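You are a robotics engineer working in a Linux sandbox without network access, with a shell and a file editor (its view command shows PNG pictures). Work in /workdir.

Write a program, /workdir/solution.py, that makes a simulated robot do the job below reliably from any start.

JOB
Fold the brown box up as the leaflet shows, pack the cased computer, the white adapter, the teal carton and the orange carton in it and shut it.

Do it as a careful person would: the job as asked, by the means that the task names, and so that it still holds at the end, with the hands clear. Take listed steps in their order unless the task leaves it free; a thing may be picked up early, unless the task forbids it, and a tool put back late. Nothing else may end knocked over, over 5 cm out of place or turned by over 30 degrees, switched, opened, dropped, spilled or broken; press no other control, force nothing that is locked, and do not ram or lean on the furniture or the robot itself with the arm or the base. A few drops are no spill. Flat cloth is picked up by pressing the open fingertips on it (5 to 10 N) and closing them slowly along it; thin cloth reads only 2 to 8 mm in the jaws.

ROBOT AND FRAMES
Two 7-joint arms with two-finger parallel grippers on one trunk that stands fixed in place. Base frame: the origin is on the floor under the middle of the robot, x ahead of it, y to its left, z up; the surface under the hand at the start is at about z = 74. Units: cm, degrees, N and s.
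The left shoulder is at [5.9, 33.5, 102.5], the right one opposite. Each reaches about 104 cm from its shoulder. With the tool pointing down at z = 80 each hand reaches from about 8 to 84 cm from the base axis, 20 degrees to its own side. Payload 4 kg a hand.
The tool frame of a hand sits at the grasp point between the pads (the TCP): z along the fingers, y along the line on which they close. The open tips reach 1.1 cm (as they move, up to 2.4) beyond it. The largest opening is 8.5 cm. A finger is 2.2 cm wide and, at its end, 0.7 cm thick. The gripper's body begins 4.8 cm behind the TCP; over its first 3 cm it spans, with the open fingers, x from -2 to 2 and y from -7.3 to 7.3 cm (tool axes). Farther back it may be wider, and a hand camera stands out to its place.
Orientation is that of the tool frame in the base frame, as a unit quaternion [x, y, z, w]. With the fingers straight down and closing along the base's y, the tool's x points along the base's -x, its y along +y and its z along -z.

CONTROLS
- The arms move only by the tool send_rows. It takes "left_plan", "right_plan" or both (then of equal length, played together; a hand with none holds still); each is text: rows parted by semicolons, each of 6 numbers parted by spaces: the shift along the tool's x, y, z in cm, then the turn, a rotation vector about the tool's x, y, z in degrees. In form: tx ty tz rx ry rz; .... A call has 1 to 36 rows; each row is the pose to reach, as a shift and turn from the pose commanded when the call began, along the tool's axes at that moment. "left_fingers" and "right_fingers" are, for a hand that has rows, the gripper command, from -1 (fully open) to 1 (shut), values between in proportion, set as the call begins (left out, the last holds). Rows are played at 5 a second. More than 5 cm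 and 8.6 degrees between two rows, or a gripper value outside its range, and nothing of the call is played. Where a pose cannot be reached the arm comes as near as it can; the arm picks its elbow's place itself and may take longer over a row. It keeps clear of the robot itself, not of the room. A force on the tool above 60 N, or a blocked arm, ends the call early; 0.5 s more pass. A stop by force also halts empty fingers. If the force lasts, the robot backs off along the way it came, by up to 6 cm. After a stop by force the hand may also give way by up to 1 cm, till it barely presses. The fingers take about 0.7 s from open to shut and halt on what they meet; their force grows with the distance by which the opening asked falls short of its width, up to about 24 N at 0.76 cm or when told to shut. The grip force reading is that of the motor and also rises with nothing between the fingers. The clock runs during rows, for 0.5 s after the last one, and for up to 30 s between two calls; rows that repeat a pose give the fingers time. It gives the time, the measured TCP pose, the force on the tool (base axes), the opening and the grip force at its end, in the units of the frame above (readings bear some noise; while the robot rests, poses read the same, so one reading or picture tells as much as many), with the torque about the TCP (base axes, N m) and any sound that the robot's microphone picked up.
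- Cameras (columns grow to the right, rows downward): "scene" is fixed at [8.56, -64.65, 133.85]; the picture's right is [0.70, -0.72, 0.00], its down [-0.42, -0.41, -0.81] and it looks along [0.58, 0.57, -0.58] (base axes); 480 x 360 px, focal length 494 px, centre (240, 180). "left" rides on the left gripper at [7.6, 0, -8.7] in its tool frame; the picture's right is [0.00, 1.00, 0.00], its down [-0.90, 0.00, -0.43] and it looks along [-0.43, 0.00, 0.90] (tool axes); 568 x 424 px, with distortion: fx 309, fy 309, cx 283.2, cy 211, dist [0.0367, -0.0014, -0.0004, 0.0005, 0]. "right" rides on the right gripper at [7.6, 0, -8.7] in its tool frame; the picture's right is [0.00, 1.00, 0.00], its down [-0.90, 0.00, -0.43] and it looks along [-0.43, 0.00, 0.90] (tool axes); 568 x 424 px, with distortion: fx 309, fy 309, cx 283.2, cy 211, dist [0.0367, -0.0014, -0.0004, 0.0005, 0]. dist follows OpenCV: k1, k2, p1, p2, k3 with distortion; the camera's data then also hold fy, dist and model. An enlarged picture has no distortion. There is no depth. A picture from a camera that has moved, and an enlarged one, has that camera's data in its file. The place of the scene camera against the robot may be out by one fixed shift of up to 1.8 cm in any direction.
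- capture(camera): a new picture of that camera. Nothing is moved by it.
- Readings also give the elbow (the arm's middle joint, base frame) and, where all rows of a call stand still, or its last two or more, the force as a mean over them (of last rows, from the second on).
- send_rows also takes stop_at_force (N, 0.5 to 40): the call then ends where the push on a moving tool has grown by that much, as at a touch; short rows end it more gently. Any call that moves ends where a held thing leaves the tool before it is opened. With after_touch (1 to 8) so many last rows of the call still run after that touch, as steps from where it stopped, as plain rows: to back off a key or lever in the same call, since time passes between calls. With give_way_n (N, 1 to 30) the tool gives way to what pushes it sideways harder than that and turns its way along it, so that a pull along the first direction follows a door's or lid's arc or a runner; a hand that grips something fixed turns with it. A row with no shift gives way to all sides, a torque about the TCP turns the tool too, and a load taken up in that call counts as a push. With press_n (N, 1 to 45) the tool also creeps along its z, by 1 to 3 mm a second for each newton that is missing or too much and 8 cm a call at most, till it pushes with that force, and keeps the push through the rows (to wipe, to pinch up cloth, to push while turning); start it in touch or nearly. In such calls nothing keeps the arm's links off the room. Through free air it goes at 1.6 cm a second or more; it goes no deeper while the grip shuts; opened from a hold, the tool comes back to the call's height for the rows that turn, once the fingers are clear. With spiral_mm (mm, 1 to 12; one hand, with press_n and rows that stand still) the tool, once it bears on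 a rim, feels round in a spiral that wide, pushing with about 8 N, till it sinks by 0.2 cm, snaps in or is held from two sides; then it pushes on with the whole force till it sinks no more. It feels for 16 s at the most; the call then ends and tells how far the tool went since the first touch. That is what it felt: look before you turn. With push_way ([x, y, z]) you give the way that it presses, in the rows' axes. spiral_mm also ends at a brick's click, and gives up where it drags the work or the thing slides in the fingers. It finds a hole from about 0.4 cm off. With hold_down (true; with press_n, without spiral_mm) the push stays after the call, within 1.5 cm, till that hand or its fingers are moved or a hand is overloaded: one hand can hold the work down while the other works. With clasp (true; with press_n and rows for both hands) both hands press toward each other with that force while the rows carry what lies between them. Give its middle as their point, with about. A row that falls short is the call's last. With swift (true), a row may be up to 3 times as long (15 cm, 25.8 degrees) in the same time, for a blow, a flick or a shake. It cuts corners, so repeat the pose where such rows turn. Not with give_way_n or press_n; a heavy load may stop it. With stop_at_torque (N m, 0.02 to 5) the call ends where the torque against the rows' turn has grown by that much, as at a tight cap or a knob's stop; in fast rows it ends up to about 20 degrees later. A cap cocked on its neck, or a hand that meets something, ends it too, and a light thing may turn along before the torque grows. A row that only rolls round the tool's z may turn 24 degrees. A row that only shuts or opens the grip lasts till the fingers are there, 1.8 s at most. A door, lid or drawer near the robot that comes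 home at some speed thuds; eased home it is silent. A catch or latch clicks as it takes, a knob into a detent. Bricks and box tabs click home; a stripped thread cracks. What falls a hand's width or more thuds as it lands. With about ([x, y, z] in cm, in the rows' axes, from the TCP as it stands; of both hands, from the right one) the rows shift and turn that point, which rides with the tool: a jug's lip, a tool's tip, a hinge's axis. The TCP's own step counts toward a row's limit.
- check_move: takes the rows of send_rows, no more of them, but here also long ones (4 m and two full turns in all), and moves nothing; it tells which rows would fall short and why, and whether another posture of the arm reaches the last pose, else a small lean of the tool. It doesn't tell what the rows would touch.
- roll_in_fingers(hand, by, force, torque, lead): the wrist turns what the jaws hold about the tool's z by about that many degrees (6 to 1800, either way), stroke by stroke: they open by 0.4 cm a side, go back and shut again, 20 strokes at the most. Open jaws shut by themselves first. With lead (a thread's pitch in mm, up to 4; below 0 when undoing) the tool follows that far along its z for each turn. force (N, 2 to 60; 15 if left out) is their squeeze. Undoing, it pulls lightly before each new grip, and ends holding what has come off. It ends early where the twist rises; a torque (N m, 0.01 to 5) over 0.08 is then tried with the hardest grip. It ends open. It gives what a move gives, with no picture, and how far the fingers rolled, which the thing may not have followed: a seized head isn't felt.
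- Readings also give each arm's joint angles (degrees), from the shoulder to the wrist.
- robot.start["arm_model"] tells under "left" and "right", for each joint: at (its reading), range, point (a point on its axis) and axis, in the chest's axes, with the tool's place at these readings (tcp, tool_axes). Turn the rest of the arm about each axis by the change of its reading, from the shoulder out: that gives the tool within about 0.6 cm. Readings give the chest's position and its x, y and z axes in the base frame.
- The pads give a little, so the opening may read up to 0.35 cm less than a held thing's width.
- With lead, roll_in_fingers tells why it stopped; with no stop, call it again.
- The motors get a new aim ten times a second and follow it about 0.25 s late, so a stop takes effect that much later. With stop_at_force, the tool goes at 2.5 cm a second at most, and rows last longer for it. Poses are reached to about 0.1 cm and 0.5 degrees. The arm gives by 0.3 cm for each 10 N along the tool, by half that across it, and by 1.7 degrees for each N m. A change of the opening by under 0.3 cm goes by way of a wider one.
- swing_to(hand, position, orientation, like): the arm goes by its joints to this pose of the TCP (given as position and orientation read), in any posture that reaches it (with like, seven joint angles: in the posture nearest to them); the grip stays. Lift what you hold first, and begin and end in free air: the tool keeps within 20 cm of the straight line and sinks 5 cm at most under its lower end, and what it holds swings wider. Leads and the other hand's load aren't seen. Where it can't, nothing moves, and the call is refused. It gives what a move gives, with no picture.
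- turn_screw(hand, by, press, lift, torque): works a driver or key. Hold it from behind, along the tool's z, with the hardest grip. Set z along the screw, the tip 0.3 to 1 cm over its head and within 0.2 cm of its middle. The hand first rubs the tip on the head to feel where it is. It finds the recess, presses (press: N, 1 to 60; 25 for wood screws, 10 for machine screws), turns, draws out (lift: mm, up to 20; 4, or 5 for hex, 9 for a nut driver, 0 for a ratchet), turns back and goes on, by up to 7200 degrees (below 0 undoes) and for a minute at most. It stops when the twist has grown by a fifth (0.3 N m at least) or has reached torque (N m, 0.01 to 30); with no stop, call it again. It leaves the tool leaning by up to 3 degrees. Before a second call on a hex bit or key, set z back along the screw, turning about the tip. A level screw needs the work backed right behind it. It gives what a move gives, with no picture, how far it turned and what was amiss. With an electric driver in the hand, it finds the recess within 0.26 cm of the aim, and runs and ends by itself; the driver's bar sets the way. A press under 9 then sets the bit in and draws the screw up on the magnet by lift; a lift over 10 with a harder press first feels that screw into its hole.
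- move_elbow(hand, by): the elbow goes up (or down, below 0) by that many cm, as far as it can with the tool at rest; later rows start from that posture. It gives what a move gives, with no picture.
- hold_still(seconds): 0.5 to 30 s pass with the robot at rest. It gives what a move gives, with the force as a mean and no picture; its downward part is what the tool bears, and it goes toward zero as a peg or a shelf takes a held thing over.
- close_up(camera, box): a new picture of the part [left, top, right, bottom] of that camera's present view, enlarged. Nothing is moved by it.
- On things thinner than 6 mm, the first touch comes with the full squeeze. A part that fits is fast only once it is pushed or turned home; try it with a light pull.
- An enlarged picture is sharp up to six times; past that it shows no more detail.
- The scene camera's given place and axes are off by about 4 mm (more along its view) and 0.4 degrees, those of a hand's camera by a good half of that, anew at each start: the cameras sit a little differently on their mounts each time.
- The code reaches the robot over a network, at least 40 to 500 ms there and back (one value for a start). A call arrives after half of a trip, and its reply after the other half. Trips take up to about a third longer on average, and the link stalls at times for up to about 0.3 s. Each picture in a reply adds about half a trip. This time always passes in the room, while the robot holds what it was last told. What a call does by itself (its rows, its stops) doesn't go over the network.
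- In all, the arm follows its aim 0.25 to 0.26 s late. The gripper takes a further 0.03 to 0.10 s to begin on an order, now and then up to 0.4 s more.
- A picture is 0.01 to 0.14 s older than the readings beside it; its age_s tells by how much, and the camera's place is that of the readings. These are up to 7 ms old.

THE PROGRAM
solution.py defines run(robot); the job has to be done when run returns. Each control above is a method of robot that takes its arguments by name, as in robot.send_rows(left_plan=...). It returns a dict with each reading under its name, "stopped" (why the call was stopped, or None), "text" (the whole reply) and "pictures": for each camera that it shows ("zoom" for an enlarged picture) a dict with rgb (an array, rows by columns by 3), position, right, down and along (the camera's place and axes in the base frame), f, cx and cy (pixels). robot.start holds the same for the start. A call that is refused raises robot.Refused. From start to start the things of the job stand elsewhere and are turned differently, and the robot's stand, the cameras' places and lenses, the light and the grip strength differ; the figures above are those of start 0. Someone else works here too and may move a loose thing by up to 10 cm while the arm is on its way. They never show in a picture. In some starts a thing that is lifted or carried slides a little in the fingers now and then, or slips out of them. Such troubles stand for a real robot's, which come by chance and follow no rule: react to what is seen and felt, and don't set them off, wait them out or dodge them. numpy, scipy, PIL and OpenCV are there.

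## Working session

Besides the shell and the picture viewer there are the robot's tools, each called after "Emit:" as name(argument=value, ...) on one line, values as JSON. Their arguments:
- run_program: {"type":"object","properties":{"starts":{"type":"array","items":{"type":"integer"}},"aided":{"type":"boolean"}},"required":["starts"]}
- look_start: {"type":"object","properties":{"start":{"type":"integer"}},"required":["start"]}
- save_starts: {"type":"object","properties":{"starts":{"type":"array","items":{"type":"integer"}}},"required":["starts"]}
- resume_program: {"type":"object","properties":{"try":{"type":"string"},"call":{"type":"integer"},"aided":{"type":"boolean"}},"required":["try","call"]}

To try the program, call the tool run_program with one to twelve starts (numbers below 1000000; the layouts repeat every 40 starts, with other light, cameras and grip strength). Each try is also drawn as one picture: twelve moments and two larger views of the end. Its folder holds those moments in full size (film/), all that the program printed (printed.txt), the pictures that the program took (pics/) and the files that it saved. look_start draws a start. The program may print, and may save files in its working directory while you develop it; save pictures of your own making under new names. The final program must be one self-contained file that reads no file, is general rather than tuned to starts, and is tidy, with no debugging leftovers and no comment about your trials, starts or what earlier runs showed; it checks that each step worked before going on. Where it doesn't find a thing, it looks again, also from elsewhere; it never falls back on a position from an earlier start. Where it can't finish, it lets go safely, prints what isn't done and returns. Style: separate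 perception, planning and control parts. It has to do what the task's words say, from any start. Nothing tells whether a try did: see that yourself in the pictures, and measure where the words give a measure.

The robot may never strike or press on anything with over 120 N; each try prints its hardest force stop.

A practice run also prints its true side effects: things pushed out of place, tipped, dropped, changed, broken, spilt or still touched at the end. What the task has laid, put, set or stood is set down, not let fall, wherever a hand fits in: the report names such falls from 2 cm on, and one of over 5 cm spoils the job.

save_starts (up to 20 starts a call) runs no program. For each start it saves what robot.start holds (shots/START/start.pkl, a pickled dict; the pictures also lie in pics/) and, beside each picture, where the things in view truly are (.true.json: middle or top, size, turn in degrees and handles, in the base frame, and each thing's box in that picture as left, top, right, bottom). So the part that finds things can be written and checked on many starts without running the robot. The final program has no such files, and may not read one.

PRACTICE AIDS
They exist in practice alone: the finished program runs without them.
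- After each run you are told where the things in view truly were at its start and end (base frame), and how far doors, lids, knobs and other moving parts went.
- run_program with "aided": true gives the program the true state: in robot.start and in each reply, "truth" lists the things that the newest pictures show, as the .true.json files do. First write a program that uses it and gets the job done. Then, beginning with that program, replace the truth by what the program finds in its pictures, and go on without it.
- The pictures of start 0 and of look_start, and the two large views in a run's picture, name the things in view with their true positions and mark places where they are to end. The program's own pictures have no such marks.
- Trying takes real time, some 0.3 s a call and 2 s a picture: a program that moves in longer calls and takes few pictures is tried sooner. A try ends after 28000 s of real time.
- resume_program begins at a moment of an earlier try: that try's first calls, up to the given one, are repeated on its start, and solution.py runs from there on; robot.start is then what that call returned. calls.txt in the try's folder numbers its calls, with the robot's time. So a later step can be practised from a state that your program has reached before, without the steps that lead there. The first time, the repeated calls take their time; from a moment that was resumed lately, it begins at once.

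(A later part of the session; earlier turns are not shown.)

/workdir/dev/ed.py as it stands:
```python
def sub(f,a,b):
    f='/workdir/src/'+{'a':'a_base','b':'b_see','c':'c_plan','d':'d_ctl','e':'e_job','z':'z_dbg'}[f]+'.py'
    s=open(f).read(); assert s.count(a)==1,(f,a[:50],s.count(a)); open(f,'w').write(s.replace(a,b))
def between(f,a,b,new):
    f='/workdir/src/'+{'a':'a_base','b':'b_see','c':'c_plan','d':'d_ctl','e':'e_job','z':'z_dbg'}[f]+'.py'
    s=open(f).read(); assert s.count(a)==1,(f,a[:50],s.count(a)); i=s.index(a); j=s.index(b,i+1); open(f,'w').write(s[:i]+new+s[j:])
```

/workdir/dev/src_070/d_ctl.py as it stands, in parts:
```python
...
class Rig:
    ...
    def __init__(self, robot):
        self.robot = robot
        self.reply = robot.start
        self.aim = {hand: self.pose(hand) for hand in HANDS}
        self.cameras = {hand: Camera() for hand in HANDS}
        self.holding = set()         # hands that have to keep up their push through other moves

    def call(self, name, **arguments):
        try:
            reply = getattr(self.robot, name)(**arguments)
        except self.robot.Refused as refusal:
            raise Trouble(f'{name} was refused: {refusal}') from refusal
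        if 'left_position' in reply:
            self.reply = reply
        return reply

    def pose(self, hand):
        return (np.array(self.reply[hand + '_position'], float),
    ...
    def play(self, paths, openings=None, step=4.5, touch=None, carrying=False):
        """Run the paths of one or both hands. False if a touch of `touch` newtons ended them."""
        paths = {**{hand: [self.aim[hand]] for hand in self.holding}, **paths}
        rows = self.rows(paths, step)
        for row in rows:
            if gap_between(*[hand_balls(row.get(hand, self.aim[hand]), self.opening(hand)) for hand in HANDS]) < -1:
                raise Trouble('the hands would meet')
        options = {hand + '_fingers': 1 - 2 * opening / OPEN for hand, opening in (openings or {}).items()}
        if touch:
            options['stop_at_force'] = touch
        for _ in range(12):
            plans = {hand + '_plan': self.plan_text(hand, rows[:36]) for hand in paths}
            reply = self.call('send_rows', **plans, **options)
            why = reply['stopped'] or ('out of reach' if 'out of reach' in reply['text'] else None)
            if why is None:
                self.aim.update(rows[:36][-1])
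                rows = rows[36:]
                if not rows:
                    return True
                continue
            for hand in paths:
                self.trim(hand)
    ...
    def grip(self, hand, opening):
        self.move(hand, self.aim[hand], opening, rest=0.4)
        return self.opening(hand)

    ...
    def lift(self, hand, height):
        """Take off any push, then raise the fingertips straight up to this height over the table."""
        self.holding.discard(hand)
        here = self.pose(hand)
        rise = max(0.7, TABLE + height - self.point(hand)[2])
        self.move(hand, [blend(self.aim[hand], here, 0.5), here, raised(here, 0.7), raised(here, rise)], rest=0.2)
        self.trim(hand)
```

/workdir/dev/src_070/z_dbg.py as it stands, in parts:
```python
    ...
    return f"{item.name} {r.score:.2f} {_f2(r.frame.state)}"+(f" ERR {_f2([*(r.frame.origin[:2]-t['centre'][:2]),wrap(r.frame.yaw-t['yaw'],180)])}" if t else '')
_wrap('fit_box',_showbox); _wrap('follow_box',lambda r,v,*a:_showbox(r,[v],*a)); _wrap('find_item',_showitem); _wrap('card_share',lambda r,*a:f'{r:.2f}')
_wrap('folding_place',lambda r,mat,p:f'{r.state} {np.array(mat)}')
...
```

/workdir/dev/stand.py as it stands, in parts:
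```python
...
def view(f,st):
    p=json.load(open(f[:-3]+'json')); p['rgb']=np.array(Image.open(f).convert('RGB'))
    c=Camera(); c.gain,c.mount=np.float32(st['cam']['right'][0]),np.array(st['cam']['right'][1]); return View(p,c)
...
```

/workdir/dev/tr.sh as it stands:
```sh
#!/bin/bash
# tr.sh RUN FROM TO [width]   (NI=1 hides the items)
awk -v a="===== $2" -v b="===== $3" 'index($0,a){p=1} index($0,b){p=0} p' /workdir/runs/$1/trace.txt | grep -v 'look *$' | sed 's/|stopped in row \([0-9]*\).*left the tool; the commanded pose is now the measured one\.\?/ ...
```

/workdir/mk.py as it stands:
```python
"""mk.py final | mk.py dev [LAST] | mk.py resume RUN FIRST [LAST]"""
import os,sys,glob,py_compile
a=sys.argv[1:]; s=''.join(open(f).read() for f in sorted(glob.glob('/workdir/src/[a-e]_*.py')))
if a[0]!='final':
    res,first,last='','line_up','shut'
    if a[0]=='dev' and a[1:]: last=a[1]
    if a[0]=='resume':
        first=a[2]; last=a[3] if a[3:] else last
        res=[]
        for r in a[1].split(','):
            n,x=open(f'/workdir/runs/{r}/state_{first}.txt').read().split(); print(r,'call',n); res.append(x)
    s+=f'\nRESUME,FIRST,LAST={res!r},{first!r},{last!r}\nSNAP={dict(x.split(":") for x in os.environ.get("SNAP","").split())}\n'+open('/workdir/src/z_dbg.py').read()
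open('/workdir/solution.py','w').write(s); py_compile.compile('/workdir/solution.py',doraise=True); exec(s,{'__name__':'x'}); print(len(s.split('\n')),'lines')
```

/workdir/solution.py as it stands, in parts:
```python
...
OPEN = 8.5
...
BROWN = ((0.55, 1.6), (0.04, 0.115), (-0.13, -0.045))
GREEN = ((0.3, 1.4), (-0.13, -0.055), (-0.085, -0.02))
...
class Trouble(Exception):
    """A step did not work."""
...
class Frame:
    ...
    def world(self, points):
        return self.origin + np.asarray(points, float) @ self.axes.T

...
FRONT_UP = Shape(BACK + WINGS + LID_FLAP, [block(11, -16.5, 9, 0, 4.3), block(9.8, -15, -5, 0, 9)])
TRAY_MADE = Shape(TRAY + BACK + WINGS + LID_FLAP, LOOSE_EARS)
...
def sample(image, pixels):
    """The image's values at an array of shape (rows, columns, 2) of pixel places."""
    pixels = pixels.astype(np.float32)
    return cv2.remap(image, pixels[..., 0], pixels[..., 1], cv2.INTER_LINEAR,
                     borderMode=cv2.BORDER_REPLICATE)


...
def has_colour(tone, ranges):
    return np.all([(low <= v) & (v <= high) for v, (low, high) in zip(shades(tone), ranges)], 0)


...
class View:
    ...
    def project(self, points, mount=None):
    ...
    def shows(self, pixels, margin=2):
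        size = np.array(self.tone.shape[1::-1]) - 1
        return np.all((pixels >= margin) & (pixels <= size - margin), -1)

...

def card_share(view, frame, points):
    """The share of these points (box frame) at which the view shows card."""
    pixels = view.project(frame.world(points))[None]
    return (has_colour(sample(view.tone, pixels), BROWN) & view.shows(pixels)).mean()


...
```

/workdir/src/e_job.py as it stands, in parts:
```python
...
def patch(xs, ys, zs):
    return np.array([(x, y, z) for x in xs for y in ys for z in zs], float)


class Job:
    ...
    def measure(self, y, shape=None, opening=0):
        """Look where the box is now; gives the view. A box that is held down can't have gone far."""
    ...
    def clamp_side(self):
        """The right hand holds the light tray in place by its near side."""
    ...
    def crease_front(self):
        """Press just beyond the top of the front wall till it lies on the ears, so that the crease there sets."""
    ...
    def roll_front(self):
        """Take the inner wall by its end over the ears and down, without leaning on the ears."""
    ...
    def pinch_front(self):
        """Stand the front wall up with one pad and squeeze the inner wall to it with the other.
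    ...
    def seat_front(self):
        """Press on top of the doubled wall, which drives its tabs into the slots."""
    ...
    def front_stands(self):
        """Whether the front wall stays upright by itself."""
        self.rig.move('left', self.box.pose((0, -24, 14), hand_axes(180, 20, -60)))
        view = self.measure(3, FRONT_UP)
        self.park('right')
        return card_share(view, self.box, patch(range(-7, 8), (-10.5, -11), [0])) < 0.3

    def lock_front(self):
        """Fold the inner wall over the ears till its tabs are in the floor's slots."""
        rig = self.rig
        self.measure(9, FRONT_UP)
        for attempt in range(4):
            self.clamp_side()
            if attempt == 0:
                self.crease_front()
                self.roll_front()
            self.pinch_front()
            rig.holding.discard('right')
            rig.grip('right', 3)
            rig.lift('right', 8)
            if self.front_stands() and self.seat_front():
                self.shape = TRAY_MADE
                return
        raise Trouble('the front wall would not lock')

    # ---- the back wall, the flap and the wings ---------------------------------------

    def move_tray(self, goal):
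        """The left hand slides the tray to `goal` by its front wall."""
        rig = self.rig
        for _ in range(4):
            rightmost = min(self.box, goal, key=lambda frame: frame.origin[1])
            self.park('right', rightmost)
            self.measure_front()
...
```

```bash
cd /workdir; python3 - <<'EOF'
exec(open('dev/ed.py').read())
sub('b','''def card_share(view, frame, points):
    """The share of these points (box frame) at which the view shows card."""
    pixels = view.project(frame.world(points))[None]
    return (has_colour(sample(view.tone, pixels), BROWN) & view.shows(pixels)).mean()
''','''def colour_share(view, frame, points, colour):
    """The share of these points (box frame) at which the view shows this colour."""
    pixels = view.project(frame.world(points))[None]
    return (has_colour(sample(view.tone, pixels), colour) & view.shows(pixels)).mean()


def card_share(view, frame, points):
    return colour_share(view, frame, points, BROWN)
''')
sub('d','''        self.holding = set()         # hands that have to keep up their push through other moves
''','''        self.holding = set()         # hands that have to keep up their push through other moves
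        self.clicks = 0              # how many clicks the microphone has picked up
''')
sub('d','''            self.reply = reply
        return reply
''','''            self.reply = reply
        self.clicks += reply['text'].count('click')
        return reply
''')
sub('d','''        options = {hand + '_fingers': 1 - 2 * opening / OPEN for hand, opening in (openings or {}).items()}
        if touch:
            options['stop_at_force'] = touch
''','''        fingers = {hand + '_fingers': 1 - 2 * opening / OPEN for hand, opening in (openings or {}).items()}
        stop = {'stop_at_force': touch} if touch else {}
''')
sub('d','''            reply = self.call('send_rows', **plans, **options)
''','''            reply = self.call('send_rows', **plans, **fingers, **stop)
            fingers = {}             # given again, the same order would take them by way of a wider opening
''')
sub('e','''        """Whether the front wall stays upright by itself."""''','''        """Whether the front wall stays upright by itself, so that the mat shows right in front of it."""''')
sub('e','''        return card_share(view, self.box, patch(range(-7, 8), (-10.5, -11), [0])) < 0.3
''','''        return colour_share(view, self.box, patch(range(-7, 8), (-10.5, -11), [0]), GREEN) > 0.4
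''')
between('e','    def lock_front(self):','    # ---- the back wall','''    def lock_front(self):
        """Fold the inner wall over the ears till its two tabs are in the floor's slots.

        They click as they go in; a wall that stands and feels seated three times over counts as well.
        """
        rig = self.rig
        self.measure(9, FRONT_UP)
        clicks, seated = rig.clicks, 0
        for attempt in range(7):
            self.clamp_side()
            if attempt == 0:
                self.crease_front()
            if attempt % 2 == 0 and not seated:
                self.roll_front()
            self.pinch_front()
            rig.holding.discard('right')
            rig.grip('right', 3)
            rig.lift('right', 8)
            seated = seated + 1 if self.front_stands() and self.seat_front() else 0
            if seated == 3 or (seated and rig.clicks >= clicks + 2):
                self.shape = TRAY_MADE
                return
        raise Trouble('the front wall would not lock')

''')
EOF
sed -i "s/_wrap('card_share'/_wrap('colour_share'/" src/z_dbg.py; grep -n "def lock_front" -A28 src/e_job.py; grep -n "def play" -A14 src/d_ctl.py; python3 mk.py resume 071_start106 lock_front lock_front
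# test of the retry path on a wall that is already locked: clicks are ignored
sed -i "s/self.clicks += reply\['text'\].count('click')/self.clicks += 0/" solution.py
```

```text
390:    def lock_front(self):
391-        """Fold the inner wall over the ears till its two tabs are in the floor's slots.
392-
393-        They click as they go in; a wall that stands and feels seated three times over counts as well.
394-        """
395-        rig = self.rig
396-        self.measure(9, FRONT_UP)
397-        clicks, seated = rig.clicks, 0
398-        for attempt in range(7):
399-            self.clamp_side()
400-            if attempt == 0:
401-                self.crease_front()
402-            if attempt % 2 == 0 and not seated:
403-                self.roll_front()
404-            self.pinch_front()
405-            rig.holding.discard('right')
406-            rig.grip('right', 3)
407-            rig.lift('right', 8)
408-            seated = seated + 1 if self.front_stands() and self.seat_front() else 0
409-            if seated == 3 or (seated and rig.clicks >= clicks + 2):
410-                self.shape = TRAY_MADE
411-                return
412-        raise Trouble('the front wall would not lock')
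413-
414-    # ---- the back wall, the flap and the wings ---------------------------------------
415-
416-    def move_tray(self, goal):
417-        """The left hand slides the tray to `goal` by its front wall."""
418-        rig = self.rig
89:    def play(self, paths, openings=None, step=4.5, touch=None, carrying=False):
90-        """Run the paths of one or both hands. False if a touch of `touch` newtons ended them."""
91-        paths = {**{hand: [self.aim[hand]] for hand in self.holding}, **paths}
92-        rows = self.rows(paths, step)
93-        for row in rows:
94-            if gap_between(*[hand_balls(row.get(hand, self.aim[hand]), self.opening(hand)) for hand in HANDS]) < -1:
95-                raise Trouble('the hands would meet')
96-        fingers = {hand + '_fingers': 1 - 2 * opening / OPEN for hand, opening in (openings or {}).items()}
97-        stop = {'stop_at_force': touch} if touch else {}
98-        for _ in range(12):
99-            plans = {hand + '_plan': self.plan_text(hand, rows[:36]) for hand in paths}
100-            reply = self.call('send_rows', **plans, **fingers, **stop)
101-            fingers = {}             # given again, the same order would take them by way of a wider opening
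102-            why = reply['stopped'] or ('out of reach' if 'out of reach' in reply['text'] else None)
103-            if why is None:
071_start106 call 119
1759 lines
```

Emit:
resume_program(try="runs/071_start106", call=119, aided=true)

```text
start 106: the program ran to its end; ended at 472 s after 116 calls; force stops 0; side effects: none; picture: runs/075_start106/film.png
truly, at the start (base frame, cm): brown box middle [62.5, -21.0, 74.1], turned -180.0 degrees; cased computer middle [57.5, 14.0, 75.3], turned 41.0 degrees; brown box inside top [62.5, -21.1, 74.3], turned -180.0 degrees; white adapter middle [52.6, 3.7, 75.2], turned -139.0 degrees; teal carton middle [75.1, 16.8, 75.2], turned -74.0 degrees; orange carton middle [44.2, 12.7, 75.1], turned -18.0 degrees; brown box right side middle [50.8, -21.0, 74.1], turned to 0.0 degrees (shut 90.0, open 0.0); brown box right back ear middle [50.8, -30.4, 74.1], turned to 0.0 degrees (shut 90.0, open 0.0); brown box right front ear middle [50.8, -11.4, 74.1], turned to 0.0 degrees (shut 90.0, open 0.0); brown box back wall middle [62.5, -30.5, 74.1], turned to -0.0 degrees (shut 90.0, open 0.0); brown box right lid wing middle [51.8, -39.7, 74.1], turned to 0.0 degrees (shut 90.0, open 0.0); brown box inner wall middle [62.4, -6.8, 74.1], turned to 0.0 degrees (shut 90.0, open 0.0); brown box front wall middle [62.5, -11.5, 74.1], turned to -0.0 degrees (shut 90.0, open 0.0); brown box wall top middle [62.4, -9.1, 74.1], turned to -0.0 degrees (shut 90.0, open 0.0); brown box lid middle [62.6, -39.4, 74.1], turned to 0.0 degrees (shut 90.0, open 0.0); brown box left side middle [74.2, -20.9, 74.1], turned to 0.0 degrees (shut 90.0, open 0.0)
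truly, at the end (base frame, cm): brown box middle [55.3, -20.9, 74.2], turned 179.0 degrees; cased computer middle [57.5, 14.0, 75.3], turned 41.0 degrees; brown box inside top [55.3, -21.0, 74.3], turned 179.0 degrees; white adapter middle [52.6, 3.7, 75.2], turned -139.0 degrees; teal carton middle [75.1, 16.8, 75.2], turned -74.0 degrees; orange carton middle [44.2, 12.7, 75.1], turned -18.0 degrees; brown box wall top middle [55.5, -13.8, 78.3], turned to 84.6 degrees (shut 90.0, open 0.0); brown box inner wall middle [55.5, -14.1, 76.3], turned to 94.3 degrees (shut 90.0, open 0.0); brown box front wall middle [55.5, -13.4, 76.2], turned to 89.3 degrees (shut 90.0, open 0.0); brown box right front ear middle [48.4, -13.6, 76.2], turned to 89.5 degrees (shut 90.0, open 0.0); brown box left front ear middle [62.6, -14.0, 76.3], turned to 89.5 degrees (shut 90.0, open 0.0); brown box right back ear middle [47.8, -28.0, 76.2], turned to 83.8 degrees (shut 90.0, open 0.0); brown box right side middle [45.7, -20.6, 76.2], turned to 89.9 degrees (shut 90.0, open 0.0); brown box left side middle [65.0, -21.1, 76.2], turned to 88.7 degrees (shut 90.0, open 0.0); brown box back wall middle [55.1, -30.3, 74.2], turned to -0.1 degrees (shut 90.0, open 0.0); brown box left back ear middle [62.5, -28.4, 76.2], turned to 83.7 degrees (shut 90.0, open 0.0)
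truly, parts that move: brown box right side turns from 90 (shut) to 0 (open) degrees: 0 at the start, 0 to 134.7 on the way, 89.9 at the end; brown box right back ear turns from 90 (shut) to 0 (open) degrees: 0 at the start, -1 to 149.3 on the way, 83.8 at the end; brown box right front ear turns from 90 (shut) to 0 (open) degrees: 0 at the start, -1 to 154.1 on the way, 89.5 at the end; brown box back wall turns from 90 (shut) to 0 (open) degrees: -0 at the start, -0.9 to 0.1 on the way, -0.1 at the end; brown box right lid wing turns from 90 (shut) to 0 (open) degrees: 0 at the start, 0 to 0.3 on the way, 0.3 at the end; brown box inner wall turns from 90 (shut) to 0 (open) degrees: 0 at the start, -0.5 to 108.3 on the way, 94.3 at the end; brown box front wall turns from 90 (shut) to 0 (open) degrees: -0 at the start, -0 to 91.6 on the way, 89.3 at the end; brown box wall top turns from 90 (shut) to 0 (open) degrees: -0 at the start, -0.2 to 98.7 on the way, 84.6 at the end
The box is folded, packed and shut.
```

```bash
cd /workdir; NI=1 dev/tr.sh 075_start106 lock_front zzz 120 | grep "seat_front L\|colour_share\|pinch_front L" | awk 'NR<=16 || /seat_front|colour/' ; python3 mk.py final; md5sum solution.py; awk 'length>120' solution.py | wc -l; grep -c "_log\|truth" solution.py; rm -rf dev/src_076; cp -r src dev/src_076
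```

```text
141 pinch_front L [0.9 -5.9 4.0 ] F[0 -3 0] o4.51 rhold0 WT62 FW86 RFE89 LFE96
142 pinch_front L [1.0 -5.5 3.3] F[0 -2 2] o4.51 rhold-0 WT74 IW15 FW91 LFE103 LS86
143 pinch_front L [0.9 -5.6 2.7] F[-1 -4 4] o3.96 rhold0 box[55.0,-20.9]178t0 WT89 LFE98 LS90
144 pinch_front L [0.9 -5.8 2.6] F[-1 -1 1] o3.55 rhold0 |LEFT3 WT96 IW19 LFE92
145 pinch_front L [0.9 -5.9 2.0 ] F[0 -2 6] o3.55 rhold0 IW27
146 pinch_front L [0.8 -6.0 1.3] F[0 -4 7] o3.16 rhold0 IW44 WT98
147 pinch_front L [0.8 -6.5 0.9] F[0 -4 5] o2.39 rhold0 IW60 LFE90
148 pinch_front L [0.8 -6.7 1.0 ] F[0 -1 5] o1.95 rhold-0 IW78 WT86 FW88
149 pinch_front L [0.8 -7.0 1.0 ] F[1 -1 6] o1.49 rhold-0 WT73 IW98
150 pinch_front L [0.8 -7.1 1.0 ] F[-1 0 4] o1.38 rhold6 box[55.2,-20.7,74.5]179t2 WT71 IW102
151 pinch_front L [0.9 -7.1 1.0 ] F[-1 0 5] o1.38 rhold6 
152 pinch_front L [0.9 -7.2 1.0 ] F[0 -5 7] o0.94 rhold2 IW108 FW90
    colour_share 1.00
166 seat_front L [-0.0 -7.0 4.6] F[0 0 3] o0.00 |heard: click, click WT81 IW98
167 seat_front L [-0.0 -6.9 4.6] F[2 -2 8] o0.00 
168 seat_front L [0.1 -7.0 9.1] F[0 -1 -1] o0.00 
    colour_share 1.00
198 seat_front L [-0.1 -7.0 4.5] F[1 0 3] o0.02 
199 seat_front L [-0.1 -6.9 4.5] F[2 -2 8] o0.02 
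200 seat_front L [-0.1 -7.1 9.1] F[0 0 -1] o0.02 
    colour_share 1.00
229 seat_front L [-0.1 -6.9 4.5] F[1 -1 4] o0.01 
230 seat_front L [-0.1 -6.8 4.5] F[2 -2 9] o0.01 
231 seat_front L [-0.1 -6.9 8.9] F[1 0 0] o0.01 
1668 lines
7d17ce28be72cef34c2f68f4a2703608  solution.py
0
0
```

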